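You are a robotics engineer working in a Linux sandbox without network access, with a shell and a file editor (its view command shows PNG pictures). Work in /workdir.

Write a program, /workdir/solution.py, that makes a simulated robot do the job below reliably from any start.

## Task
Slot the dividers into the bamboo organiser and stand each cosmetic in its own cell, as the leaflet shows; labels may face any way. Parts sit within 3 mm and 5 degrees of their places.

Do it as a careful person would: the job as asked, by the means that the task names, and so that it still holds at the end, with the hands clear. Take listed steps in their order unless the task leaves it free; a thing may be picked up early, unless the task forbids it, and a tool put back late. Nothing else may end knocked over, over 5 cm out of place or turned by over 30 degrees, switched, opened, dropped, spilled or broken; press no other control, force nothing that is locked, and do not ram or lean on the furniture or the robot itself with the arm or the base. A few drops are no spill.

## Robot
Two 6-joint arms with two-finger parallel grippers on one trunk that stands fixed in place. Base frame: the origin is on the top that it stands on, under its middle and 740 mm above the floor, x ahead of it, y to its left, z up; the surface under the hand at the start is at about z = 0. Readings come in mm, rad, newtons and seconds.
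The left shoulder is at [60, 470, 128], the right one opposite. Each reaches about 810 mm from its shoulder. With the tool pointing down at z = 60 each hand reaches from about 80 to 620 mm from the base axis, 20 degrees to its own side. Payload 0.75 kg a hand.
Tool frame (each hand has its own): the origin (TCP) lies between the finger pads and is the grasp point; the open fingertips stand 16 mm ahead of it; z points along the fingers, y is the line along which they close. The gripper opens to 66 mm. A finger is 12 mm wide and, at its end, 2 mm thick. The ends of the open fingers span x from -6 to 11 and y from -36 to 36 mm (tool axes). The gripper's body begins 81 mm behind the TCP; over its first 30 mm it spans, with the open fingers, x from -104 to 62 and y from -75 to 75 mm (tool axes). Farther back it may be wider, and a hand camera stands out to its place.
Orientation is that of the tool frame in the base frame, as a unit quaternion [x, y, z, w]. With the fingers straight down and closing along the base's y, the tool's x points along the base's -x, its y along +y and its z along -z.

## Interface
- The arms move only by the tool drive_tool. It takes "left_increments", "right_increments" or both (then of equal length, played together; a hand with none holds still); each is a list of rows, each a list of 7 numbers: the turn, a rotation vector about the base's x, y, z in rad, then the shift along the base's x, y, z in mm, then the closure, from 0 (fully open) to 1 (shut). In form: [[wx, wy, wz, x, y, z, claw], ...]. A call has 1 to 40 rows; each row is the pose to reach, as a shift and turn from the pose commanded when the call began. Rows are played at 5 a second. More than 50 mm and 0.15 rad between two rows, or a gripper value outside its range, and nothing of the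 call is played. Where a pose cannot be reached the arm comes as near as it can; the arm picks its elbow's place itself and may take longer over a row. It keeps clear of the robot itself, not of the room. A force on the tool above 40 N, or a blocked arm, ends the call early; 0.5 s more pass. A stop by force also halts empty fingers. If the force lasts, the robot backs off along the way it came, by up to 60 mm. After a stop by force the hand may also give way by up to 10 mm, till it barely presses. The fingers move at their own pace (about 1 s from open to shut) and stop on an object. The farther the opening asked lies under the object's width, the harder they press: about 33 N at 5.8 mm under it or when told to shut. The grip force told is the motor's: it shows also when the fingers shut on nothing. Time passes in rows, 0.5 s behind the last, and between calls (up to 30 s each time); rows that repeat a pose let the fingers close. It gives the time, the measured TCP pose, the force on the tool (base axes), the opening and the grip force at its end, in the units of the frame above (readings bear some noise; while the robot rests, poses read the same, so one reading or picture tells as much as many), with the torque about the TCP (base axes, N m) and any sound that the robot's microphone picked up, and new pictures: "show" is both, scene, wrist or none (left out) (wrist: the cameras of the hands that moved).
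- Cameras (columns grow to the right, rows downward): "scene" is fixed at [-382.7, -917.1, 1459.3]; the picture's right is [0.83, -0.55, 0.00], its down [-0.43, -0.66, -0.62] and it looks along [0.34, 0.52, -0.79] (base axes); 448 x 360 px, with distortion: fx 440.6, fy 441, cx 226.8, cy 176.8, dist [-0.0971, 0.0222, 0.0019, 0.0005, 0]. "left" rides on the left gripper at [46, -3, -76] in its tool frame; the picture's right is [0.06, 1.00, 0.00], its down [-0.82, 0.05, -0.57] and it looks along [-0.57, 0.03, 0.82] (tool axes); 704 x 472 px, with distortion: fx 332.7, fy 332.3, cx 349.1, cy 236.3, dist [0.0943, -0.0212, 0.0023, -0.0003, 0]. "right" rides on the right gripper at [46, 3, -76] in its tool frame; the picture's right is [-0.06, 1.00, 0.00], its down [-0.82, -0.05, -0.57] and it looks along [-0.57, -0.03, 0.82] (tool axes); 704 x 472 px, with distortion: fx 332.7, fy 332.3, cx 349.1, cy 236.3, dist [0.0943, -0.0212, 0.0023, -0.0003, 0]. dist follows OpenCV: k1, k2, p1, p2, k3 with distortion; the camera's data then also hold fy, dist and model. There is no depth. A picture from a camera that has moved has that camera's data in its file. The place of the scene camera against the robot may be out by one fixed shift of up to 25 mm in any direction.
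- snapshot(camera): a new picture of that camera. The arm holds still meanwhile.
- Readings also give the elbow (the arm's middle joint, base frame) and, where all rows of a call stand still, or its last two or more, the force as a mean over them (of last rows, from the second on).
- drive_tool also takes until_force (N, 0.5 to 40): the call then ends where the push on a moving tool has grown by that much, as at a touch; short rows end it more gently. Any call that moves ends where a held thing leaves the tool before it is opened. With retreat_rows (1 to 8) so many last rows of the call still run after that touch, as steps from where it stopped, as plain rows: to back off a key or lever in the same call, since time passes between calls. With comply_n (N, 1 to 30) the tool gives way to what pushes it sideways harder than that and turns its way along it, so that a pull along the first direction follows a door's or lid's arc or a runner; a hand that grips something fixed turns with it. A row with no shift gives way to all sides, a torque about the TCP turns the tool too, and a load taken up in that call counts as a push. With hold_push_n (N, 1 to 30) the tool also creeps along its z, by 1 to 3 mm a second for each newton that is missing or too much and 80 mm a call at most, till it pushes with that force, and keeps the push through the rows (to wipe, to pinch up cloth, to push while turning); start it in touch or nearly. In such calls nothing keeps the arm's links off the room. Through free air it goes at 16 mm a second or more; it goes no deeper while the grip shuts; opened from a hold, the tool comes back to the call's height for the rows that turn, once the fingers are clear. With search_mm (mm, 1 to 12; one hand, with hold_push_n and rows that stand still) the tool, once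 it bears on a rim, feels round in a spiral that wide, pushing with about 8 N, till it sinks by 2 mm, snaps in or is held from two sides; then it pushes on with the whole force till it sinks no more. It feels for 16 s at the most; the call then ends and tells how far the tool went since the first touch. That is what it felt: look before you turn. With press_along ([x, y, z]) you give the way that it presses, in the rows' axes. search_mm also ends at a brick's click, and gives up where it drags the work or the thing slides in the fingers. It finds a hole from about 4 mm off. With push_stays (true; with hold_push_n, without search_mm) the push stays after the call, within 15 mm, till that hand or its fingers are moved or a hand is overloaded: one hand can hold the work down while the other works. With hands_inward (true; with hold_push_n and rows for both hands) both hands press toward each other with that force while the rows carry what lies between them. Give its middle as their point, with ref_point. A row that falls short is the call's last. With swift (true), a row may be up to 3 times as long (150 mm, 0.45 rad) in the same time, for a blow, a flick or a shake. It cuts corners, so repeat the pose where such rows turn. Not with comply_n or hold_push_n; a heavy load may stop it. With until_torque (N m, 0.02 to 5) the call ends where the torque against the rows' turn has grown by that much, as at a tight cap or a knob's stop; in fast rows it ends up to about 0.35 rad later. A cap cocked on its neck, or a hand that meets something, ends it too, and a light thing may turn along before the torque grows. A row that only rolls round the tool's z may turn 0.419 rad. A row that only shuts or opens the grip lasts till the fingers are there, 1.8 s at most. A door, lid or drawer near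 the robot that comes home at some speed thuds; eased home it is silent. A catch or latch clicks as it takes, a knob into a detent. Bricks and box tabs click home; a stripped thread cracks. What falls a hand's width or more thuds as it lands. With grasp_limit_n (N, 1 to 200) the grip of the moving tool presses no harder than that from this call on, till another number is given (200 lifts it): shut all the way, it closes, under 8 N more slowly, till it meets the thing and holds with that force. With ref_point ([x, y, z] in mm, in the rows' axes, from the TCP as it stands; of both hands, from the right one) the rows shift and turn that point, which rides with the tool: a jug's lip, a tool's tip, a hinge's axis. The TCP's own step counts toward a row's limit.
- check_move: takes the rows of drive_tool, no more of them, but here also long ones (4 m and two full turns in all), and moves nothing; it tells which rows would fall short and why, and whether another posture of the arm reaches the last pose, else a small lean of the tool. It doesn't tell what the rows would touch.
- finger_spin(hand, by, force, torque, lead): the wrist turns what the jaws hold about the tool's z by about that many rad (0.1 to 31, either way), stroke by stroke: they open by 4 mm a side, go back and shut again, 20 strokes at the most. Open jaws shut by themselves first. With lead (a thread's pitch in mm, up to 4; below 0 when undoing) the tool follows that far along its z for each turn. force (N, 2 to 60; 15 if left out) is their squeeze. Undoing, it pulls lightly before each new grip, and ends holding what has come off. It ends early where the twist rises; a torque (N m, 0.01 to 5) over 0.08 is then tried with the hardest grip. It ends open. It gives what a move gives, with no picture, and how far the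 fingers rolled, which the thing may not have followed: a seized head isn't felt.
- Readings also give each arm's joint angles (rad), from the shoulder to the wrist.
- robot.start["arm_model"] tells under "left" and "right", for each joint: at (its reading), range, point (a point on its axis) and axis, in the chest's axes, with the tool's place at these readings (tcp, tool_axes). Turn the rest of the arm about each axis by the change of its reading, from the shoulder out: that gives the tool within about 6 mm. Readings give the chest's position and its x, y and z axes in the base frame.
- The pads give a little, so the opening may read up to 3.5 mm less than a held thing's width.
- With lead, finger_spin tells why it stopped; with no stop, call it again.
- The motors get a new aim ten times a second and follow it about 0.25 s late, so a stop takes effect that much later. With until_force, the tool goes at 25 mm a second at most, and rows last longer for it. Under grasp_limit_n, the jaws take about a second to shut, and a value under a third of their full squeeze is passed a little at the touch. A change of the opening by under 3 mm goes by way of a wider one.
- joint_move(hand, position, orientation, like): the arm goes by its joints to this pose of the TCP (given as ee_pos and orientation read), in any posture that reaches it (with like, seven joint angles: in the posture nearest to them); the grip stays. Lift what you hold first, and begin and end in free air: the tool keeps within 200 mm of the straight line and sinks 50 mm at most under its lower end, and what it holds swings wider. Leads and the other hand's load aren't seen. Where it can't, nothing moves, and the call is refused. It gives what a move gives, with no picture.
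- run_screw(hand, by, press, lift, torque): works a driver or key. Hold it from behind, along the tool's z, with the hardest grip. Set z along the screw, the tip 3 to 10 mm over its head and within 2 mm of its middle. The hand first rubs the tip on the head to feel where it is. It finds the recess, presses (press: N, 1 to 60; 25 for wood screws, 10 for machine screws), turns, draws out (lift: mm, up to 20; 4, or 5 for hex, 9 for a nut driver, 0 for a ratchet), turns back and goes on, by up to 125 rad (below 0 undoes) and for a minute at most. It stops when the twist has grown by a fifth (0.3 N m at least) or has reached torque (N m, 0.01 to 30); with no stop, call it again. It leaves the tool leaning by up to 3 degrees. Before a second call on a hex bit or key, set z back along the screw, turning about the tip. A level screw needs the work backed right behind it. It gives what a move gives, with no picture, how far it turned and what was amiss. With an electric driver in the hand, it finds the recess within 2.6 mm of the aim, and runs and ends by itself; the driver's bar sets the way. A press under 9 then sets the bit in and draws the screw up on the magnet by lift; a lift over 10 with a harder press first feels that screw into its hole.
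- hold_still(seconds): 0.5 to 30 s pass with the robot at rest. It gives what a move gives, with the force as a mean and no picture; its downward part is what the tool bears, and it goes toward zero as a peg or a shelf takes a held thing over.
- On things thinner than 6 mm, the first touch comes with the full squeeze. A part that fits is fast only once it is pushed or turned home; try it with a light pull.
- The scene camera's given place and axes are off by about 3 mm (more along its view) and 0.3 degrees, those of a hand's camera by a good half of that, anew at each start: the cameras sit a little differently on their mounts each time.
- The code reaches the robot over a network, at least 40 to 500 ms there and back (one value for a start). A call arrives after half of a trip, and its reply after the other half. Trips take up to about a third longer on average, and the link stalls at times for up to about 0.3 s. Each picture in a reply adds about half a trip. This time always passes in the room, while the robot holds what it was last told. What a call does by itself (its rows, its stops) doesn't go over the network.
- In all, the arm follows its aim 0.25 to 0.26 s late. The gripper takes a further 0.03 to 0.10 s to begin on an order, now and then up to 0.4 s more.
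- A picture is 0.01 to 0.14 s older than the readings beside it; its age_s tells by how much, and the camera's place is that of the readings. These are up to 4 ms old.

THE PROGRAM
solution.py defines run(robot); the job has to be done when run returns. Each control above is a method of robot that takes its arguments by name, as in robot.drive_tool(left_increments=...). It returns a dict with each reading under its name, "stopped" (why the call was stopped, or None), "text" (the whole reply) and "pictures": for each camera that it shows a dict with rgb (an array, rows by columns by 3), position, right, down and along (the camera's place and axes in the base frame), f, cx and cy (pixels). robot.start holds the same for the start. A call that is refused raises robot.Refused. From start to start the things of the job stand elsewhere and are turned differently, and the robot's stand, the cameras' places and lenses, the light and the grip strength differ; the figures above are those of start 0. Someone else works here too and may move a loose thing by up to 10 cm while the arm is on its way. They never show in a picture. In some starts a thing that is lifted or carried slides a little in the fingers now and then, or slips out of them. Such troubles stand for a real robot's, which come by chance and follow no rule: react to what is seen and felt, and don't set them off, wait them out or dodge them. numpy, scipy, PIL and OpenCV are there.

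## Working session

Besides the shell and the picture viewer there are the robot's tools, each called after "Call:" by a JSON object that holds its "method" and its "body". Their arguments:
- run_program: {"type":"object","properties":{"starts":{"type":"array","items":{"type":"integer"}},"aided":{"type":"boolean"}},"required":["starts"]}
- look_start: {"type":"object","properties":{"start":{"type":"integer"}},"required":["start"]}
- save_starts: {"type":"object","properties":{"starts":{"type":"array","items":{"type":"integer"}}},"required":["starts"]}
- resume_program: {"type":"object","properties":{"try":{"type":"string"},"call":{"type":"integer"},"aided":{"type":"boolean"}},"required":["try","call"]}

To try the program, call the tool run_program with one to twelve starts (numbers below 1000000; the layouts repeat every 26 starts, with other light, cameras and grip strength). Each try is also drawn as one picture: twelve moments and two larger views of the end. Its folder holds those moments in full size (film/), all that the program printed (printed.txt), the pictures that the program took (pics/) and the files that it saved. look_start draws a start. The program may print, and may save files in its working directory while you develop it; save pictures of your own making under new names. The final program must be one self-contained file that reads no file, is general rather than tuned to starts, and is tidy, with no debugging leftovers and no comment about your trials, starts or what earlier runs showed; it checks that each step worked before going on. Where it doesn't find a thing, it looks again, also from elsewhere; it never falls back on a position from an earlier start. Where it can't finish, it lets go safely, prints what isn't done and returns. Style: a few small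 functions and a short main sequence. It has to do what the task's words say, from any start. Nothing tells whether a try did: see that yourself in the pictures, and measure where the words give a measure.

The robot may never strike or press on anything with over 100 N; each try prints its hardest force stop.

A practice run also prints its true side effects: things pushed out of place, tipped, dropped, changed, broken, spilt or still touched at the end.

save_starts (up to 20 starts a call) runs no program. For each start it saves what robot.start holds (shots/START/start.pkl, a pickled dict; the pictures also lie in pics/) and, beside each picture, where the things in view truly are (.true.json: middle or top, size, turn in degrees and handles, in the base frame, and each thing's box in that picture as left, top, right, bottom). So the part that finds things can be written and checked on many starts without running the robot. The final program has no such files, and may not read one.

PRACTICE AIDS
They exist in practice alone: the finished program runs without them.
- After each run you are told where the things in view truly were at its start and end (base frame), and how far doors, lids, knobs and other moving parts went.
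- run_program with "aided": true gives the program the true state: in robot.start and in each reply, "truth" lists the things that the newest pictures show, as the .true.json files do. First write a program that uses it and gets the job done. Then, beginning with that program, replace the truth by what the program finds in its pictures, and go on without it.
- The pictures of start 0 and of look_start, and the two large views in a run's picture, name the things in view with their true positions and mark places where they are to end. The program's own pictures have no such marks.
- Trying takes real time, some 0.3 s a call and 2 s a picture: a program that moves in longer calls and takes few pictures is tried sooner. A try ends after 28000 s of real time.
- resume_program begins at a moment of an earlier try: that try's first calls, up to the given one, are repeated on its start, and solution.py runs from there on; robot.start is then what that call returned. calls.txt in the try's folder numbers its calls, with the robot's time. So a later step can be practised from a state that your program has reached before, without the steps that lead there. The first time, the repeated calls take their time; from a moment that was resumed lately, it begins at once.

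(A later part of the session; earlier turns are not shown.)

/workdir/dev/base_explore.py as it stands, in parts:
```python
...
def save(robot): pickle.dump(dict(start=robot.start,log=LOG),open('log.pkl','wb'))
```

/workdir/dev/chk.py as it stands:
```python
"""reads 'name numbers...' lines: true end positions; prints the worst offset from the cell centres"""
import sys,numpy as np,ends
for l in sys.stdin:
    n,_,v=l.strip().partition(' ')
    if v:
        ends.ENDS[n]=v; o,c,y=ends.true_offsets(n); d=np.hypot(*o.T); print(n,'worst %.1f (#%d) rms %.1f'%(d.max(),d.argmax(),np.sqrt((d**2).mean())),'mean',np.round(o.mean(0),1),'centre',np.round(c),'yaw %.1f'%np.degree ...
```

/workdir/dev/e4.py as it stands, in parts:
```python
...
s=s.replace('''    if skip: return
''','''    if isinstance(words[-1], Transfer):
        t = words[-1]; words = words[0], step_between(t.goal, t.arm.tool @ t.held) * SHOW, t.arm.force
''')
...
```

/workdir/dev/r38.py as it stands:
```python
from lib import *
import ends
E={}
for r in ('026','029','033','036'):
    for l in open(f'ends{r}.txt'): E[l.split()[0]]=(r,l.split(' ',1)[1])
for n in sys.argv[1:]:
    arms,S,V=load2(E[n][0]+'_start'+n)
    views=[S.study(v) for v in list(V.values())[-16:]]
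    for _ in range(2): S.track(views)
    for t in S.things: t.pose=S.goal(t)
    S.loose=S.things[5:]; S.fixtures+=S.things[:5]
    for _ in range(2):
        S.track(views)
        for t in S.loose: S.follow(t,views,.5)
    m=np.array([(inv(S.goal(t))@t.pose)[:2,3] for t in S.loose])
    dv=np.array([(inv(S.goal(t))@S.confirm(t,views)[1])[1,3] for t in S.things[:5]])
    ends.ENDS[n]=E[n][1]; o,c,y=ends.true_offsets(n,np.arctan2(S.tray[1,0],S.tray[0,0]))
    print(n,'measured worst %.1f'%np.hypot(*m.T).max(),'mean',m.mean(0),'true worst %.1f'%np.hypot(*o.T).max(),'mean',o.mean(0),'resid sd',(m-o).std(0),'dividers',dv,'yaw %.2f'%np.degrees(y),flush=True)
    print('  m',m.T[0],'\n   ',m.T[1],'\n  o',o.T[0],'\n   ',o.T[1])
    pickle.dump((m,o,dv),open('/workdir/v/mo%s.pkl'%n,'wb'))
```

View /workdir/runs/038_start253/film.png

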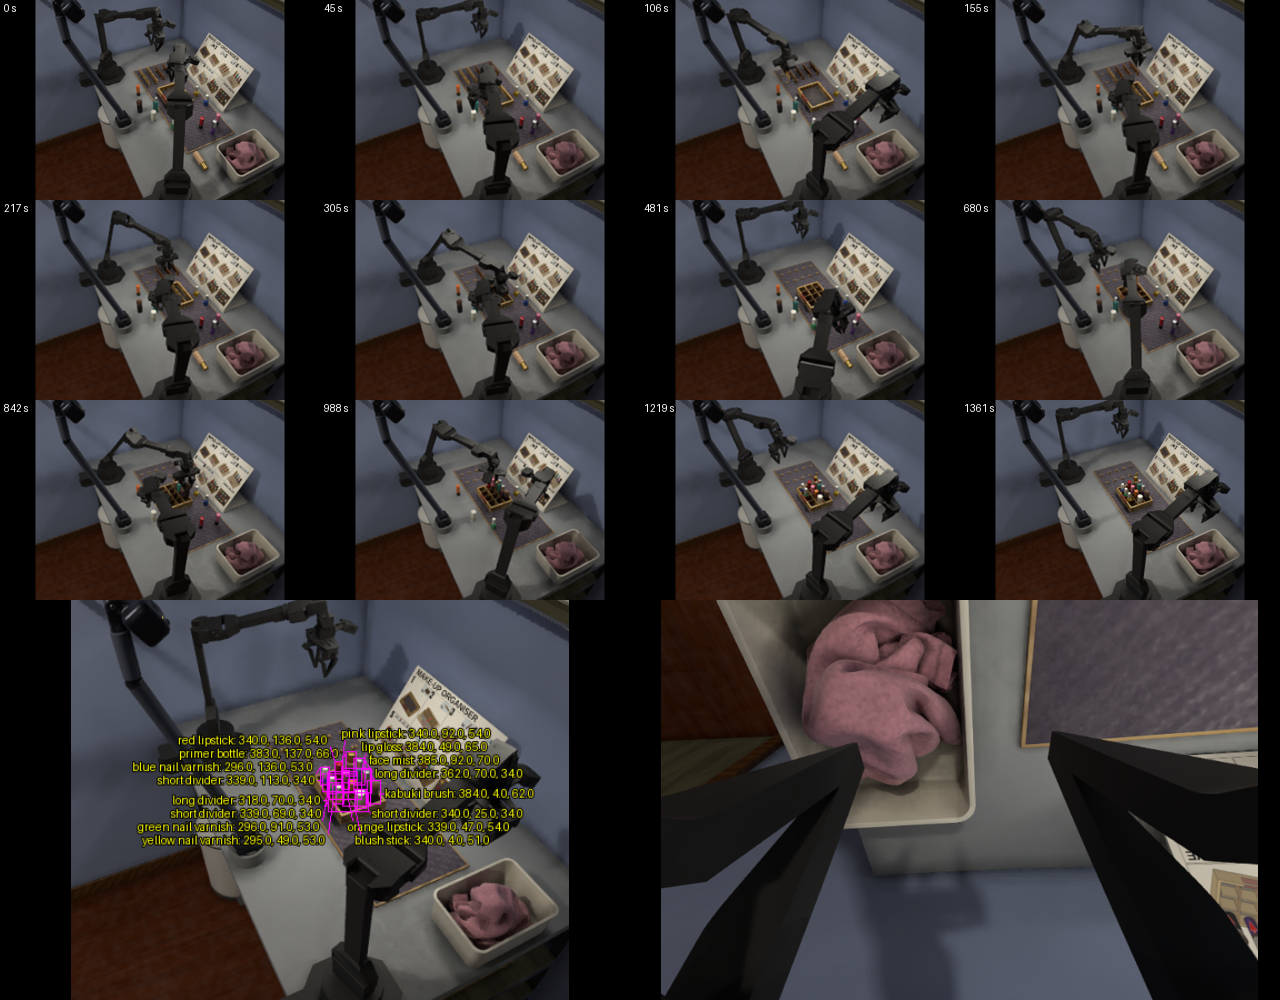

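Call:
{"method": "save_starts", "body": {"starts": [251,252,253,254,255,256]}}

```text
shots/251: start.pkl, pics/000_scene.true.json, pics/000_right.true.json, pics/000_left.true.json
shots/252: start.pkl, pics/000_scene.true.json, pics/000_right.true.json, pics/000_left.true.json
shots/253: start.pkl, pics/000_scene.true.json, pics/000_right.true.json, pics/000_left.true.json
shots/254: start.pkl, pics/000_scene.true.json, pics/000_right.true.json, pics/000_left.true.json
shots/255: start.pkl, pics/000_scene.true.json, pics/000_right.true.json, pics/000_left.true.json
shots/256: start.pkl, pics/000_scene.true.json, pics/000_right.true.json, pics/000_left.true.json
```

```bash
cd /workdir/dev; export OMP_NUM_THREADS=1 OPENBLAS_NUM_THREADS=1; sed -i "s/'036')/'036','038')/" r38.py; (nohup python r38.py 251 252 253 254 255 256 > /workdir/v/r38_038.txt 2>&1 &); cd ../runs; ls 038_start253/film; head -5 038_start253/calls.txt | cut -c1-300; for r in 036_start248 038_start253; do echo $r; grep -n "left the tool" -B4 -A6 $r/calls.txt | cut -c1-220; done; ls -d *232*; ls 029_start232/film 033_start232/film 2>/dev/null
```

```text
00_0s.png
01_45s.png
02_106s.png
03_155s.png
04_217s.png
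05_305s.png
06_481s.png
07_680s.png
08_842s.png
09_988s.png
10_1219s.png
11_1361s.png
1 3.6 s drive_tool
2 6.1 s drive_tool
3 6.2 s snapshot
4 9.7 s drive_tool
5 9.8 s snapshot
036_start248
038_start253
029_start232
029_start232/film:
00_0s.png
01_44s.png
02_107s.png
03_165s.png
04_228s.png
05_351s.png
06_489s.png
07_750s.png
08_877s.png
09_1026s.png
10_1266s.png
11_1463s.png
```

```bash
cd /workdir/runs; python - <<E
from PIL import Image
a=Image.open('029_start232/film.png'); print(a.size)
a.crop((230,690,480,900)).resize((1250,1050),Image.LANCZOS).save('/workdir/v/m232.png')
E
grep "^232" ../dev/ends029.txt; cat 029_start232/printed.txt; ls 038_start253/pics | wc -l; awk '{print $4}' 038_start253/calls.txt | sort | uniq -c; grep -n "stop" 038_start253/calls.txt | head; tail -3 038_start253/calls.txt
```

```text
(1280, 1000)
232 356 38 312 36 332 80 334 37 335 -7 375 105 376 60 378 19 380 -26 332 104 332 59 334 16 336 -28 286 101 289 58 290 14
Trouble: the left arm stopped short (out of reach)
Done.
318
    445 drive_tool
    156 snapshot
599 1355.4 s drive_tool
600 1355.5 s snapshot
601 1361.0 s drive_tool
```

View /workdir/v/m232.png

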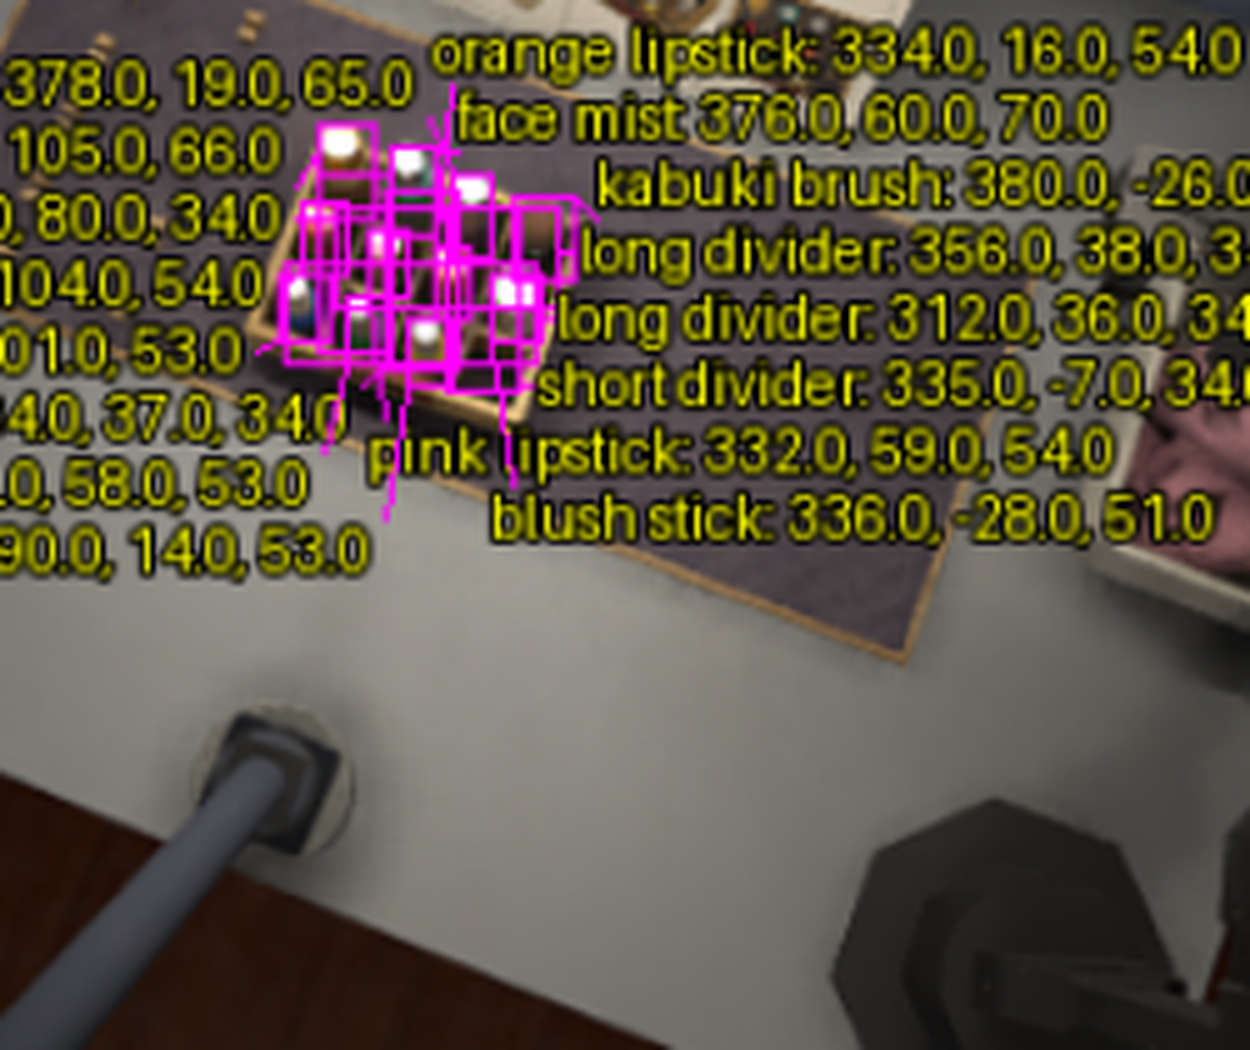

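```bash
cd /workdir/runs; python - <<E
from PIL import Image, ImageDraw
import glob
for r in ('038_start253','036_start248'):
    F=sorted([f for f in glob.glob(r+'/pics/*.png') if 'scene' not in f],key=lambda f:int(f.split('/')[-1].split('_')[0]))
    F=[f for f in F[45:] if 'right' in f]
    print(r,len(F))
    W,H=176,118; n=10
    S=Image.new('RGB',(W*n,H*((len(F)+n-1)//n)))
    for i,f in enumerate(F):
        a=Image.open(f).convert('RGB').resize((W,H),Image.LANCZOS); ImageDraw.Draw(a).text((2,2),f.split('/')[-1][:3],fill=(255,255,0)); S.paste(a,(i%n*W,i//n*H))
    S.save('/workdir/v/sheet_%s.png'%r[-3:])
E
```

```text
038_start253 59
036_start248 61
```

View /workdir/v/sheet_253.png

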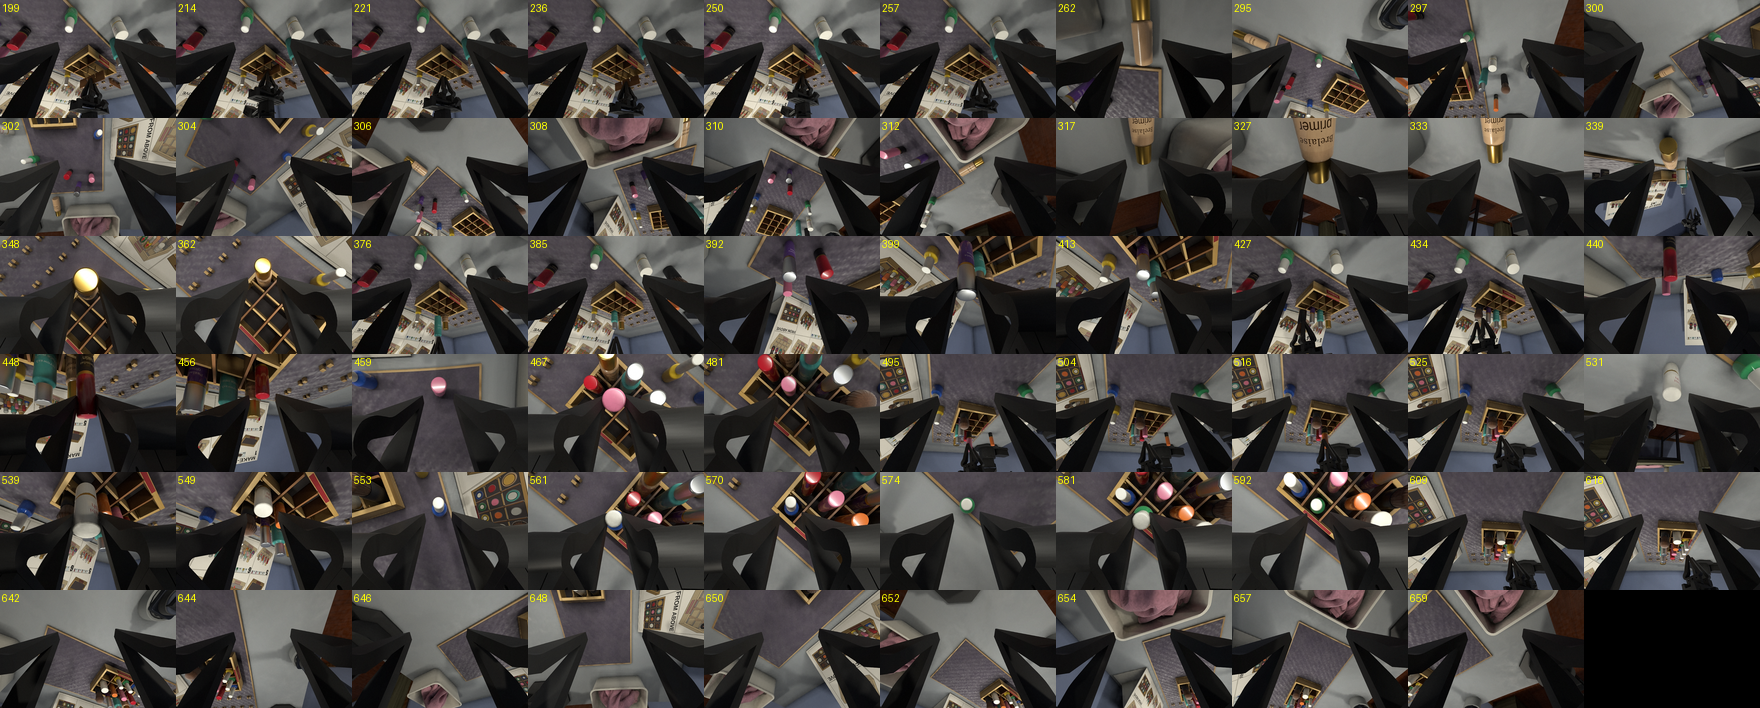

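View /workdir/v/sheet_248.png

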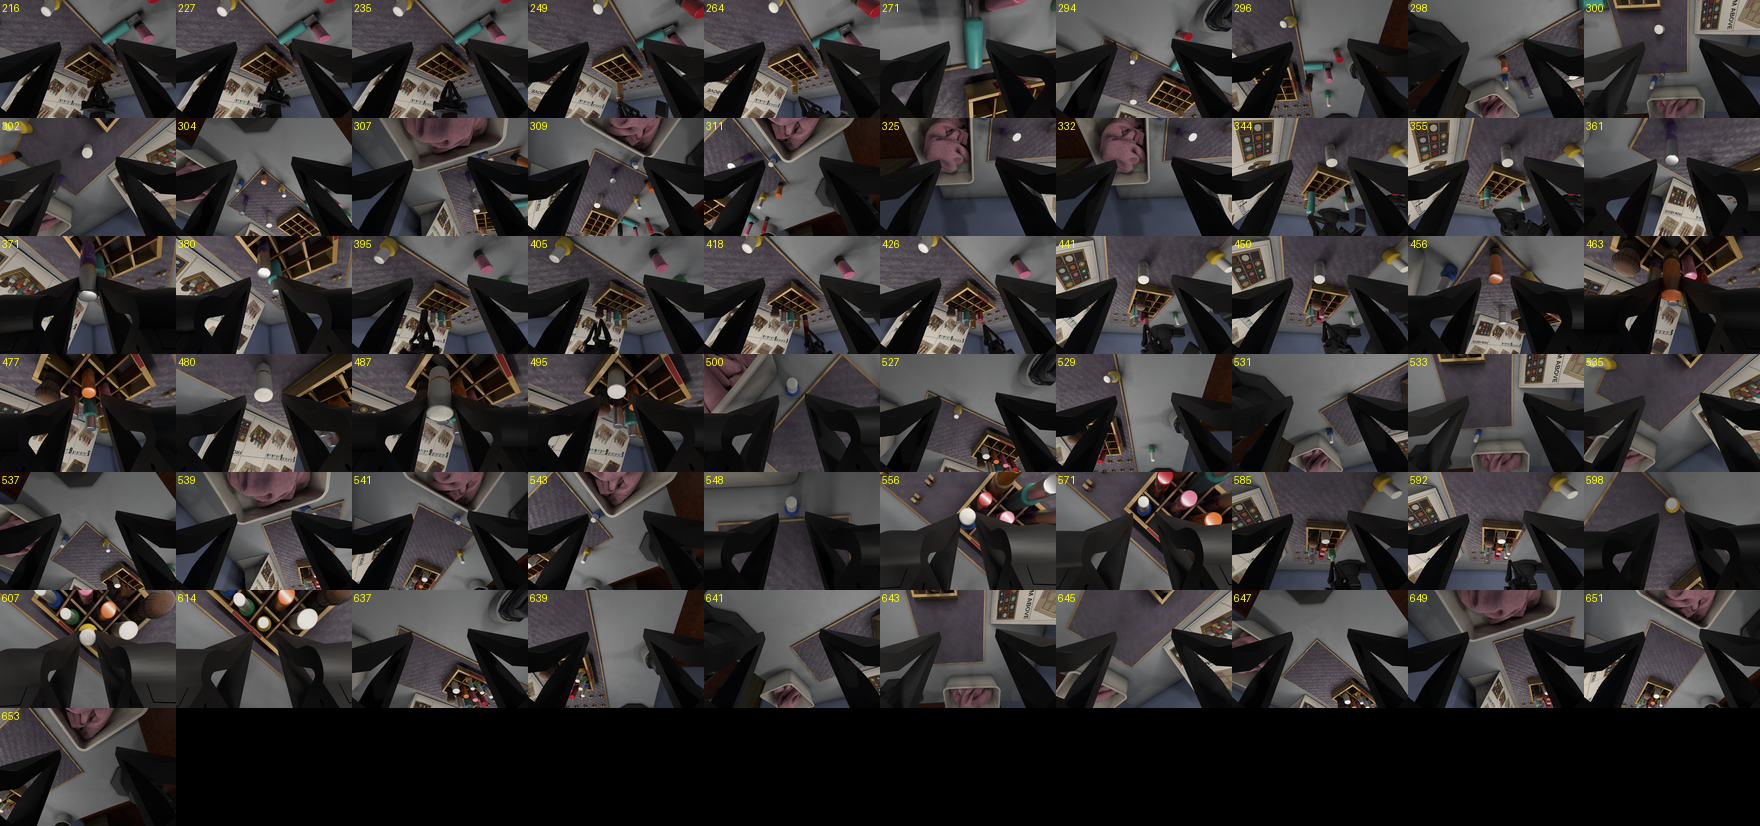

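Call:
{"method": "run_program", "body": {"starts": [257,258,259,260,261,262,263]}}

```text
start 257: the program ran to its end; ended at 1597 s after 607 calls; force stops 0; side effects: none; picture: runs/040_start257/film.png
truly, at the start (base frame, mm): long divider middle [203.0, 263.0, 26.0], turned -90.0 degrees; long divider middle [257.0, 263.0, 26.0], turned -90.0 degrees; short divider middle [311.0, 263.0, 26.0], turned -90.0 degrees; short divider middle [365.0, 263.0, 26.0], turned -90.0 degrees; short divider middle [419.0, 263.0, 26.0], turned -90.0 degrees; primer bottle middle [82.0, -354.0, 50.0], turned -105.0 degrees; face mist middle [254.0, -117.0, 62.0], turned -160.0 degrees; lip gloss middle [347.0, -297.0, 57.0], turned -90.0 degrees; kabuki brush middle [380.0, -183.0, 54.0], turned 77.0 degrees; red lipstick middle [150.0, -300.0, 38.0], turned -38.0 degrees; pink lipstick middle [124.0, -247.0, 11.0], turned 91.0 degrees; orange lipstick middle [208.0, -331.0, 46.0], turned -116.0 degrees; blush stick middle [90.0, -85.0, 35.0], turned -51.0 degrees; blue nail varnish middle [403.0, -290.0, 45.0], turned -150.0 degrees; green nail varnish middle [249.0, -168.0, 45.0], turned -12.0 degrees; yellow nail varnish middle [108.0, -60.0, 14.0], turned -96.0 degrees
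truly, at the end (base frame, mm): long divider middle [316.0, 19.0, 34.0], turned -90.0 degrees; long divider middle [272.0, 19.0, 34.0], turned -90.0 degrees; short divider middle [294.0, 62.0, 34.0], turned -180.0 degrees; short divider middle [294.0, 18.0, 34.0], turned -180.0 degrees; short divider middle [293.0, -25.0, 34.0], turned 0.0 degrees; primer bottle middle [338.0, 86.0, 66.0], turned 45.0 degrees; face mist middle [338.0, 42.0, 70.0], turned -145.0 degrees; lip gloss middle [338.0, -2.0, 65.0], turned -75.0 degrees; kabuki brush middle [338.0, -45.0, 62.0], turned 106.0 degrees; red lipstick middle [293.0, 85.0, 54.0], turned 119.0 degrees; pink lipstick middle [293.0, 42.0, 54.0], turned -14.0 degrees; orange lipstick middle [293.0, -2.0, 54.0], turned 64.0 degrees; blush stick middle [294.0, -45.0, 51.0], turned 162.0 degrees; blue nail varnish middle [249.0, 86.0, 53.0], turned 31.0 degrees; green nail varnish middle [250.0, 42.0, 53.0], turned 168.0 degrees; yellow nail varnish middle [249.0, -3.0, 53.0], turned 128.0 degrees
Done.

start 258: the program ran to its end; ended at 1077 s after 496 calls; force stops 0; side effects: none; picture: runs/040_start258/film.png
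truly, at the start (base frame, mm): long divider middle [253.0, 263.0, 26.0], turned -90.0 degrees; long divider middle [307.0, 263.0, 26.0], turned -90.0 degrees; short divider middle [361.0, 263.0, 26.0], turned -90.0 degrees; short divider middle [415.0, 263.0, 26.0], turned -90.0 degrees; short divider middle [469.0, 263.0, 26.0], turned -90.0 degrees; primer bottle middle [432.0, -378.0, 50.0], turned -24.0 degrees; face mist middle [501.0, -6.0, 62.0], turned 10.0 degrees; lip gloss middle [397.0, -297.0, 57.0], turned -90.0 degrees; kabuki brush middle [472.0, -95.0, 54.0], turned 171.0 degrees; red lipstick middle [472.0, -316.0, 46.0], turned 20.0 degrees; pink lipstick middle [296.0, -114.0, 46.0], turned 151.0 degrees; orange lipstick middle [268.0, -298.0, 46.0], turned -54.0 degrees; blush stick middle [147.0, -354.0, 35.0], turned 101.0 degrees; blue nail varnish middle [442.0, -265.0, 45.0], turned -174.0 degrees; green nail varnish middle [201.0, 57.0, 37.0], turned 168.0 degrees; yellow nail varnish middle [298.0, -208.0, 45.0], turned -179.0 degrees
truly, at the end (base frame, mm): long divider middle [363.0, 21.0, 34.0], turned 90.0 degrees; long divider middle [319.0, 21.0, 34.0], turned 90.0 degrees; short divider middle [341.0, 65.0, 34.0], turned 180.0 degrees; short divider middle [340.0, 21.0, 34.0], turned 0.0 degrees; short divider middle [341.0, -23.0, 34.0], turned 180.0 degrees; primer bottle middle [385.0, 86.0, 66.0], turned 141.0 degrees; face mist middle [385.0, 43.0, 70.0], turned 25.0 degrees; lip gloss middle [385.0, -1.0, 65.0], turned -76.0 degrees; kabuki brush middle [385.0, -45.0, 62.0], turned 50.0 degrees; red lipstick middle [342.0, 88.0, 54.0], turned 126.0 degrees; pink lipstick middle [341.0, 42.0, 54.0], turned 149.0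 degrees; orange lipstick middle [342.0, 0.0, 54.0], turned -55.0 degrees; blush stick middle [341.0, -45.0, 51.0], turned -94.0 degrees; blue nail varnish middle [297.0, 86.0, 53.0], turned 5.0 degrees; green nail varnish middle [297.0, 44.0, 53.0], turned 166.0 degrees; yellow nail varnish middle [298.0, 0.0, 53.0], turned -180.0 degrees
Done.

start 259: the program ran to its end; ended at 1338 s after 586 calls; force stops 0; side effects: none; picture: runs/040_start259/film.png
truly, at the start (base frame, mm): long divider middle [203.0, 313.0, 26.0], turned -90.0 degrees; long divider middle [257.0, 313.0, 26.0], turned -90.0 degrees; short divider middle [311.0, 313.0, 26.0], turned -90.0 degrees; short divider middle [365.0, 313.0, 26.0], turned -90.0 degrees; short divider middle [419.0, 313.0, 26.0], turned -90.0 degrees; primer bottle middle [453.0, 45.0, 58.0], turned -72.0 degrees; face mist middle [208.0, -293.0, 62.0], turned 179.0 degrees; lip gloss middle [347.0, -247.0, 57.0], turned -90.0 degrees; kabuki brush middle [151.0, 81.0, 46.0], turned -21.0 degrees; red lipstick middle [445.0, -70.0, 46.0], turned -67.0 degrees; pink lipstick middle [443.0, -263.0, 46.0], turned -91.0 degrees; orange lipstick middle [230.0, -186.0, 46.0], turned 171.0 degrees; blush stick middle [435.0, -134.0, 43.0], turned 164.0 degrees; blue nail varnish middle [351.0, -330.0, 37.0], turned -30.0 degrees; yellow nail varnish middle [110.0, 19.0, 37.0], turned -174.0 degrees; bamboo organiser middle [295.0, 68.0, 28.0], turned -90.0 degrees
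truly, at the end (base frame, mm): long divider middle [274.0, 73.0, 34.0], turned -92.0 degrees; long divider middle [318.0, 72.0, 34.0], turned -92.0 degrees; short divider middle [298.0, 116.0, 34.0], turned 179.0 degrees; short divider middle [294.0, 28.0, 34.0], turned 178.0 degrees; short divider middle [296.0, 72.0, 34.0], turned 178.0 degrees; primer bottle middle [343.0, 137.0, 66.0], turned -74.0 degrees; face mist middle [342.0, 93.0, 70.0], turned 59.0 degrees; lip gloss middle [339.0, 49.0, 65.0], turned -77.0 degrees; kabuki brush middle [338.0, 6.0, 62.0], turned 144.0 degrees; red lipstick middle [299.0, 138.0, 54.0], turned -40.0 degrees; pink lipstick middle [297.0, 96.0, 54.0], turned 71.0 degrees; orange lipstick middle [295.0, 49.0, 54.0], turned -4.0 degrees; blush stick middle [294.0, 6.0, 51.0], turned 161.0 degrees; blue nail varnish middle [253.0, 140.0, 53.0], turned 120.0 degrees; green nail varnish middle [252.0, 97.0, 53.0], turned -110.0 degrees; yellow nail varnish middle [251.0, 53.0, 53.0], turned 1.0 degrees
Trouble: the right arm stopped short (stopped in row 10 (right hand): the held thing left the tool; the commanded pose is now the measured one)
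Done.

start 260: the program ran to its end; ended at 1286 s after 560 calls; force stops 0; side effects: none; picture: runs/040_start260/film.png
truly, at the start (base frame, mm): long divider middle [203.0, 263.0, 26.0], turned -90.0 degrees; long divider middle [257.0, 263.0, 26.0], turned -90.0 degrees; short divider middle [311.0, 263.0, 26.0], turned -90.0 degrees; short divider middle [365.0, 263.0, 26.0], turned -90.0 degrees; short divider middle [419.0, 263.0, 26.0], turned -90.0 degrees; primer bottle middle [329.0, -229.0, 58.0], turned 86.0 degrees; face mist middle [216.0, -402.0, 54.0], turned 23.0 degrees; lip gloss middle [347.0, -297.0, 57.0], turned -90.0 degrees; kabuki brush middle [116.0, -39.0, 46.0], turned -19.0 degrees; red lipstick middle [108.0, -104.0, 38.0], turned 119.0 degrees; pink lipstick middle [157.0, 74.0, 38.0], turned 67.0 degrees; orange lipstick middle [188.0, 123.0, 46.0], turned -39.0 degrees; blush stick middle [247.0, -174.0, 43.0], turned -34.0 degrees; blue nail varnish middle [97.0, -261.0, 14.0], turned -93.0 degrees; green nail varnish middle [432.0, -302.0, 45.0], turned 120.0 degrees; yellow nail varnish middle [333.0, -151.0, 45.0], turned 14.0 degrees
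truly, at the end (base frame, mm): long divider middle [315.0, 20.0, 34.0], turned -91.0 degrees; long divider middle [271.0, 20.0, 34.0], turned -91.0 degrees; short divider middle [293.0, 20.0, 34.0], turned -1.0 degrees; short divider middle [294.0, 64.0, 34.0], turned -1.0 degrees; short divider middle [291.0, -23.0, 34.0], turned -1.0 degrees; primer bottle middle [338.0, 86.0, 66.0], turned -95.0 degrees; face mist middle [337.0, 43.0, 70.0], turned -170.0 degrees; lip gloss middle [335.0, 0.0, 65.0], turned -76.0 degrees; kabuki brush middle [336.0, -45.0, 62.0], turned 116.0 degrees; red lipstick middle [292.0, 87.0, 54.0], turned -135.0 degrees; pink lipstick middle [292.0, 43.0, 54.0], turned 6.0 degrees; orange lipstick middle [292.0, -2.0, 54.0], turned -55.0 degrees; blush stick middle [291.0, -45.0, 51.0], turned -19.0 degrees; blue nail varnish middle [249.0, 88.0, 53.0], turned -178.0 degrees; green nail varnish middle [248.0, 42.0, 53.0], turned -60.0 degrees; yellow nail varnish middle [248.0, 0.0, 53.0], turned -167.0 degrees
Done.

start 261: the program ran to its end; ended at 1333 s after 614 calls; force stops 0; side effects: none; picture: runs/040_start261/film.png
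truly, at the start (base frame, mm): long divider middle [253.0, 263.0, 26.0], turned -90.0 degrees; long divider middle [307.0, 263.0, 26.0], turned -90.0 degrees; short divider middle [361.0, 263.0, 26.0], turned -90.0 degrees; short divider middle [415.0, 263.0, 26.0], turned -90.0 degrees; short divider middle [469.0, 263.0, 26.0], turned -90.0 degrees; primer bottle middle [152.0, -273.0, 50.0], turned -135.0 degrees; face mist middle [226.0, -32.0, 62.0], turned -153.0 degrees; lip gloss middle [397.0, -297.0, 57.0], turned -90.0 degrees; kabuki brush middle [498.0, 35.0, 54.0], turned -153.0 degrees; red lipstick middle [509.0, -296.0, 46.0], turned 127.0 degrees; pink lipstick middle [283.0, -387.0, 11.0], turned 179.0 degrees; orange lipstick middle [464.0, -119.0, 46.0], turned -99.0 degrees; blush stick middle [478.0, -45.0, 43.0], turned -177.0 degrees; blue nail varnish middle [224.0, -94.0, 45.0], turned 77.0 degrees; green nail varnish middle [159.0, -383.0, 37.0], turned -121.0 degrees; yellow nail varnish middle [163.0, -211.0, 37.0], turned -141.0 degrees
truly, at the end (base frame, mm): long divider middle [364.0, 22.0, 34.0], turned -91.0 degrees; long divider middle [320.0, 22.0, 34.0], turned 89.0 degrees; short divider middle [342.0, 66.0, 34.0], turned 179.0 degrees; short divider middle [342.0, 22.0, 34.0], turned -2.0 degrees; short divider middle [341.0, -22.0, 34.0], turned -1.0 degrees; primer bottle middle [386.0, 87.0, 66.0], turned -107.0 degrees; face mist middle [385.0, 43.0, 70.0], turned 177.0 degrees; lip gloss middle [387.0, 0.0, 65.0], turned -92.0 degrees; kabuki brush middle [385.0, -44.0, 62.0], turned -123.0 degrees; red lipstick middle [343.0, 88.0, 54.0], turned 111.0 degrees; pink lipstick middle [342.0, 45.0, 54.0], turned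 -16.0 degrees; orange lipstick middle [343.0, 0.0, 54.0], turned -100.0 degrees; blush stick middle [341.0, -43.0, 51.0], turned 137.0 degrees; blue nail varnish middle [299.0, 89.0, 53.0], turned 91.0 degrees; green nail varnish middle [298.0, 46.0, 53.0], turned 58.0 degrees; yellow nail varnish middle [298.0, 1.0, 53.0], turned -143.0 degrees
Done.

start 262: the program ran to its end; ended at 1288 s after 551 calls; force stops 0; side effects: none; picture: runs/040_start262/film.png
truly, at the start (base frame, mm): long divider middle [253.0, 263.0, 26.0], turned -90.0 degrees; long divider middle [307.0, 263.0, 26.0], turned -90.0 degrees; short divider middle [361.0, 263.0, 26.0], turned -90.0 degrees; short divider middle [415.0, 263.0, 26.0], turned -90.0 degrees; short divider middle [469.0, 263.0, 26.0], turned -90.0 degrees; primer bottle middle [481.0, -141.0, 58.0], turned 111.0 degrees; face mist middle [458.0, 34.0, 62.0], turned -39.0 degrees; lip gloss middle [397.0, -297.0, 57.0], turned -90.0 degrees; kabuki brush middle [446.0, -379.0, 40.0], turned 51.0 degrees; red lipstick middle [190.0, 104.0, 38.0], turned -163.0 degrees; pink lipstick middle [301.0, -234.0, 46.0], turned 45.0 degrees; orange lipstick middle [457.0, -78.0, 46.0], turned -179.0 degrees; blush stick middle [168.0, -113.0, 35.0], turned -57.0 degrees; blue nail varnish middle [347.0, -112.0, 45.0], turned -114.0 degrees; green nail varnish middle [234.0, -392.0, 37.0], turned -47.0 degrees; yellow nail varnish middle [359.0, -258.0, 45.0], turned -88.0 degrees
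truly, at the end (base frame, mm): long divider middle [365.0, 20.0, 34.0], turned 90.0 degrees; long divider middle [321.0, 20.0, 34.0], turned 90.0 degrees; short divider middle [343.0, 64.0, 34.0], turned -180.0 degrees; short divider middle [342.0, 20.0, 34.0], turned -1.0 degrees; short divider middle [343.0, -24.0, 34.0], turned -1.0 degrees; primer bottle middle [387.0, 87.0, 66.0], turned 126.0 degrees; face mist middle [387.0, 41.0, 70.0], turned -69.0 degrees; lip gloss middle [387.0, -1.0, 65.0], turned -60.0 degrees; kabuki brush middle [386.0, -45.0, 62.0], turned -164.0 degrees; red lipstick middle [343.0, 85.0, 54.0], turned 47.0 degrees; pink lipstick middle [342.0, 43.0, 54.0], turned 45.0 degrees; orange lipstick middle [344.0, -2.0, 54.0], turned 165.0 degrees; blush stick middle [342.0, -45.0, 51.0], turned -71.0 degrees; blue nail varnish middle [299.0, 87.0, 53.0], turned -99.0 degrees; green nail varnish middle [299.0, 42.0, 53.0], turned 132.0 degrees; yellow nail varnish middle [300.0, -1.0, 53.0], turned -88.0 degrees
Done.

start 263: the program ran to its end; ended at 1557 s after 622 calls; force stops 0; side effects: none; picture: runs/040_start263/film.png
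truly, at the start (base frame, mm): long divider middle [253.0, 313.0, 26.0], turned -90.0 degrees; long divider middle [307.0, 313.0, 26.0], turned -90.0 degrees; short divider middle [361.0, 313.0, 26.0], turned -90.0 degrees; short divider middle [415.0, 313.0, 26.0], turned -90.0 degrees; short divider middle [469.0, 313.0, 26.0], turned -90.0 degrees; primer bottle middle [465.0, 116.0, 58.0], turned -138.0 degrees; face mist middle [222.0, -313.0, 54.0], turned -44.0 degrees; lip gloss middle [397.0, -247.0, 57.0], turned -90.0 degrees; kabuki brush middle [479.0, -313.0, 46.0], turned 121.0 degrees; red lipstick middle [117.0, -218.0, 38.0], turned -98.0 degrees; pink lipstick middle [412.0, -313.0, 38.0], turned -87.0 degrees; orange lipstick middle [400.0, -186.0, 46.0], turned 49.0 degrees; blush stick middle [430.0, -96.0, 43.0], turned -34.0 degrees; blue nail varnish middle [268.0, -192.0, 45.0], turned -5.0 degrees; green nail varnish middle [125.0, -156.0, 37.0], turned -68.0 degrees; yellow nail varnish middle [494.0, -29.0, 45.0], turned 45.0 degrees
truly, at the end (base frame, mm): long divider middle [364.0, 72.0, 34.0], turned 89.0 degrees; long divider middle [320.0, 72.0, 34.0], turned -91.0 degrees; short divider middle [343.0, 116.0, 34.0], turned 179.0 degrees; short divider middle [341.0, 28.0, 34.0], turned -1.0 degrees; short divider middle [342.0, 72.0, 34.0], turned -1.0 degrees; primer bottle middle [388.0, 136.0, 66.0], turned 11.0 degrees; face mist middle [387.0, 92.0, 70.0], turned -30.0 degrees; lip gloss middle [386.0, 49.0, 65.0], turned -75.0 degrees; kabuki brush middle [387.0, 4.0, 62.0], turned -29.0 degrees; red lipstick middle [343.0, 137.0, 54.0], turned -23.0 degrees; pink lipstick middle [343.0, 93.0, 54.0], turned 75.0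 degrees; orange lipstick middle [342.0, 50.0, 54.0], turned 49.0 degrees; blush stick middle [341.0, 5.0, 51.0], turned -19.0 degrees; blue nail varnish middle [300.0, 138.0, 53.0], turned 175.0 degrees; green nail varnish middle [298.0, 93.0, 53.0], turned -69.0 degrees; yellow nail varnish middle [299.0, 51.0, 53.0], turned 45.0 degrees
Done.
```

```bash
cd /workdir; grep measured v/r38_038.txt; cmp solution.py dev/solution_036.py && echo same; grep -n "open(\|imwrite\|imread\|pickle\|truth\|TODO\|debug\|DEBUG\|\.save(" solution.py; grep -n "print(" solution.py; grep -n "#" solution.py | cut -c1-170
```

```text
251 measured worst 1.1 mean [-0.13  0.09] true worst 1.3 mean [-0.    0.09] resid sd [0.3  0.33] dividers [0.27 0.12 0.49 0.77 0.12] yaw -0.56
252 measured worst 1.2 mean [0.09 0.07] true worst 1.5 mean [ 0.11 -0.29] resid sd [0.32 0.35] dividers [-0.18  0.11  0.63  0.78 -0.45] yaw -0.55
253 measured worst 1.2 mean [-0.03  0.14] true worst 1.7 mean [0.22 0.69] resid sd [0.28 0.33] dividers [ 0.14  0.17 -1.29 -1.07 -0.45] yaw 0.03
254 measured worst 1.3 mean [-0.06  0.14] true worst 1.6 mean [0.19 0.55] resid sd [0.31 0.32] dividers [ 0.14  0.21 -0.74 -0.59 -1.03] yaw 0.38
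255 measured worst 1.5 mean [0.05 0.18] true worst 2.2 mean [0.09 0.72] resid sd [0.39 0.44] dividers [ 0.07  0.16 -0.59 -0.58 -1.  ] yaw -1.39
256 measured worst 1.5 mean [ 0.24 -0.16] true worst 2.0 mean [0.3  0.18] resid sd [0.41 0.43] dividers [ 0.13  0.09 -0.6  -0.11 -0.84] yaw -0.76
same
25:        print("Trouble:", trouble)
1596:        return print("Nothing is done:", trouble)
1603:    print(f"Not done: {left}." if left else "Done.")
30:# ---------------------------------------------------------------- poses
89:# ---------------------------------------------------------------- arms
96:# How far an arm may differ from its readings: joint offsets, then the seats of its base, its hand and its camera.
240:# ---------------------------------------------------------------- pictures
242:# A finger as its camera sees it, in the tool's frame with y counted from the pad.
307:# ---------------------------------------------------------------- fitting outlines
308:# An outline is a list of marks; a mark is three points: on the edge, a little along it, a little inside.
380:# ---------------------------------------------------------------- the organiser and the calibration
451:# ---------------------------------------------------------------- things
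461:# In the leaflet's order: rows from the back, each from the left. Each has sections (two heights, the radii
462:# there and a colour) and the heights at which to grip it, the best first.
594:# ---------------------------------------------------------------- colours
596:# Redness, blueness and brightness of each colour, and the spread of its brightness. The first three are backgrounds.
729:# ---------------------------------------------------------------- the scene
733:# Where in the organiser the leaflet wants the long dividers, the short ones and the cosmetics.
975:# ---------------------------------------------------------------- planning
980:# The bearing from which the idle hand usually watches the other.
982:# The hand behind the fingers as balls (x, y, z, radius): its rail, its camera, its bracket and the wrist.
1057:# One hand's part in moving a thing; before is the move of the other hand from which it takes the thing over.
1235:# ---------------------------------------------------------------- handling
1237:# How a thing may have turned, slid across and slid along in the fingers, the smallest slips first.
1496:# ---------------------------------------------------------------- the job
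1498:# Places from which the left and the right camera look over the table: x, y, z, yaw and tilt.
```

```bash
cd /workdir/dev; cat > ends040.txt <<E
257 316 19 272 19 294 62 294 18 293 -25 338 86 338 42 338 -2 338 -45 293 85 293 42 293 -2 294 -45 249 86 250 42 249 -3
258 363 21 319 21 341 65 340 21 341 -23 385 86 385 43 385 -1 385 -45 342 88 341 42 342 0 341 -45 297 86 297 44 298 0
259 274 73 318 72 298 116 294 28 296 72 343 137 342 93 339 49 338 6 299 138 297 96 295 49 294 6 253 140 252 97 251 53
260 315 20 271 20 293 20 294 64 291 -23 338 86 337 43 335 0 336 -45 292 87 292 43 292 -2 291 -45 249 88 248 42 248 0
261 364 22 320 22 342 66 342 22 341 -22 386 87 385 43 387 0 385 -44 343 88 342 45 343 0 341 -43 299 89 298 46 298 1
262 365 20 321 20 343 64 342 20 343 -24 387 87 387 41 387 -1 386 -45 343 85 342 43 344 -2 342 -45 299 87 299 42 300 -1
263 364 72 320 72 343 116 341 28 342 72 388 136 387 92 386 49 387 4 343 137 343 93 342 50 341 5 300 138 298 93 299 51
E
python chk.py < ends040.txt; sed -n 1,30p ../solution.py; sed -n 1496,1603p ../solution.py; cd ../runs; python - <<E
from PIL import Image, ImageDraw
import glob
for r in ('040_start259',):
    F=sorted([f for f in glob.glob(r+'/pics/*.png') if 'scene' not in f],key=lambda f:int(f.split('/')[-1].split('_')[0]))
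    F=[f for f in F[45:] if 'right' in f]
    W,H=176,118; n=10
    S=Image.new('RGB',(W*n,H*((len(F)+n-1)//n)))
    for i,f in enumerate(F):
        a=Image.open(f).convert('RGB').resize((W,H),Image.LANCZOS); ImageDraw.Draw(a).text((2,2),f.split('/')[-1][:3],fill=(255,255,0)); S.paste(a,(i%n*W,i//n*H))
    S.save('/workdir/v/sheet_%s.png'%r[-3:])
E
```

```text
257 worst 2.9 (#3) rms 1.8 mean [-0.3  1.4] centre [294.  19.] yaw -0.5
258 worst 1.6 (#4) rms 1.0 mean [0.5 0.1] centre [341.  21.] yaw 0.0
259 worst 1.8 (#5) rms 1.2 mean [0.  0.5] centre [296.  72.] yaw -2.3
260 worst 3.2 (#2) rms 1.9 mean [-0.8  0.9] centre [293.  20.] yaw -1.6
261 worst 1.6 (#9) rms 1.1 mean [0.2 0.4] centre [342.  22.] yaw -0.5
262 worst 1.6 (#10) rms 1.1 mean [0.1 0.5] centre [343.  20.] yaw 0.0
263 worst 2.5 (#3) rms 1.4 mean [ 0.6 -0.8] centre [342.  72.] yaw -1.0
"""Build the make-up organiser as its leaflet shows: dividers first, then the cosmetics row by row.

Lengths are in mm. A pose is a 4 x 4 matrix in the base frame; most helpers take stacks of them.
"""
from collections import namedtuple
from copy import copy
from itertools import islice, product

import cv2
import numpy as np
from numpy.linalg import inv, norm
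from scipy.optimize import least_squares
from scipy.spatial.transform import Rotation


class Trouble(Exception):
    """A step did not work out."""


def attempt(step, *args):
    """Try a step, and say what went wrong if it did not work out. Returns whether it did."""
    try:
        step(*args)
    except Trouble as trouble:
        print("Trouble:", trouble)
        return False
    return True


# ---------------------------------------------------------------- poses
# ---------------------------------------------------------------- the job

# Places from which the left and the right camera look over the table: x, y, z, yaw and tilt.
USUAL = [[(130, 140, 260, -30, 10), (150, 90, 230, -105, 0), (120, 160, 230, -15, 0), (180, 150, 250, 55, 0),
          (470, 300, 220, -105, 0), (420, 280, 260, -165, 10), (430, 80, 280, 180, 25)],
         [(130, -170, 240, 30, 10), (140, -150, 220, 90, 5), (100, -210, 220, -30, 0), (440, -110, 280, -90, 15), (390, -70, 230, -45, 5),
          (150, -340, 270, 45, 10), (460, -410, 230, 75, 0), (430, -340, 280, 120, 10), (350, -400, 230, 150, 5)]]
ELSEWHERE = [[(300, 190, 240, 0, 0), (400, 140, 250, 110, 15), (260, 30, 230, 15, 0), (260, 80, 230, -70, 5), (300, 200, 250, -140, 5)],
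             [(260, -300, 250, 0, 0), (200, -120, 250, -50, 0), (270, -100, 240, 60, 5), (390, -120, 250, 150, 15),
              (420, -250, 260, 165, 10), (300, -330, 250, 90, 0)]]


def survey(arms, places):
    """Pictures of the whole table. Both hands have to be up, and end parked."""
    views = []
    for arm, stops in (arms[1], []), *zip(arms, places):
        for stop in stops:
            arm.follow([arm.joints_for(stance(*stop))], 35, 0)
            views.append(arm.look())
        arm.follow([arm.joints_for(parking(arm))], 35, 0)
    return views


def search(scene, views):
    """Find what is missing, if need be with more pictures from other places."""
    scene.find_missing(views)
    if scene.missing():
        scene.find_missing(views + [scene.study(view) for view in survey(scene.arms, ELSEWHERE)], LIKELY)


def explore(arms):
    """Look over the table for the first time."""
    views = survey(arms, USUAL)
    try:
        scene = Scene(arms, views)
    except Trouble:
        views += survey(arms, ELSEWHERE)
        scene = Scene(arms, views)
    search(scene, views)
    return scene


def take_stock(scene):
    """Withdraw the hands, look over the table again and find whatever is no longer where it was."""
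    for arm in sorted(scene.arms, key=lambda one: -one.tool[2, 3]):
        withdraw(scene, arm)
    views = [scene.study(view) for view in survey(scene.arms, USUAL)]
    scene.track(views)
    scene.loose = [thing for thing in scene.loose if scene.follow(thing, views, 0.5 if scene.contains(thing.pose) else 0.8)]
    scene.fixtures = [thing for thing in scene.fixtures if thing not in scene.things or scene.confirm(thing, views)[0] > 0.5]
    search(scene, views)


def misplaced(scene, thing):
    """How far a thing's middle is from its place; a tilt counts by what it adds at the ends."""
    middle = shift(z=thing.height / 2)
    return norm((thing.pose @ middle - scene.goal(thing) @ middle)[:3, 3]) + 40 * leaning(thing.pose)


def unfinished(scene, within):
    """What is missing or out of place. More is allowed to a divider, which has play, and to a thing that is hard to get right."""
    def allowed(thing):
        return max(within, 2.3) if isinstance(thing, Divider) or thing.tries > 3 else within

    return [thing for thing in scene.things if thing in scene.missing() or misplaced(scene, thing) > allowed(thing)]


def next_thing(scene):
    """The next thing in the leaflet's order; a cosmetic that keeps failing lets others go first. None if there is no going on."""
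    todo = unfinished(scene, 1.5)
    step = todo[:1] if any(isinstance(thing, Divider) for thing in todo) else todo
    return min((thing for thing in step if thing in scene.loose and thing.tries < 12), key=lambda one: one.tries // 4, default=None)


def advance(scene, thing):
    """Move a thing once, after clearing away unfinished cosmetics, or close neighbours, that are in the way."""
    for _ in range(4):
        movable = [one for one in scene.loose if isinstance(one, Cosmetic)
                   and (misplaced(scene, one) > 2 or norm((one.pose - thing.pose)[:2, 3]) < PITCH - 2)]
        first, move = next_move(scene, thing, scene.goal(thing), movable)
        carry_out(scene, first, move)
        if first is thing:
            return


def work(scene):
    """Put things in their places for as long as that goes well. A divider that is in becomes a fixture."""
    while thing := next_thing(scene):
        thing.tries += 1
        advance(scene, thing)
        if isinstance(thing, Divider) and misplaced(scene, thing) < 3:
            thing.pose = scene.goal(thing)
            scene.loose.remove(thing)
            scene.fixtures.append(thing)


def run(robot):
    try:
        scene = explore([Arm(robot, side) for side in ("left", "right")])
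    except Trouble as trouble:
        return print("Nothing is done:", trouble)
    for _ in range(20):
        attempt(work, scene)
        looked = attempt(take_stock, scene) or attempt(take_stock, scene)
        if not (looked and unfinished(scene, 1.8) and next_thing(scene)):
            break
    left = ", ".join(thing.name for thing in unfinished(scene, 3.0))
    print(f"Not done: {left}." if left else "Done.")
```

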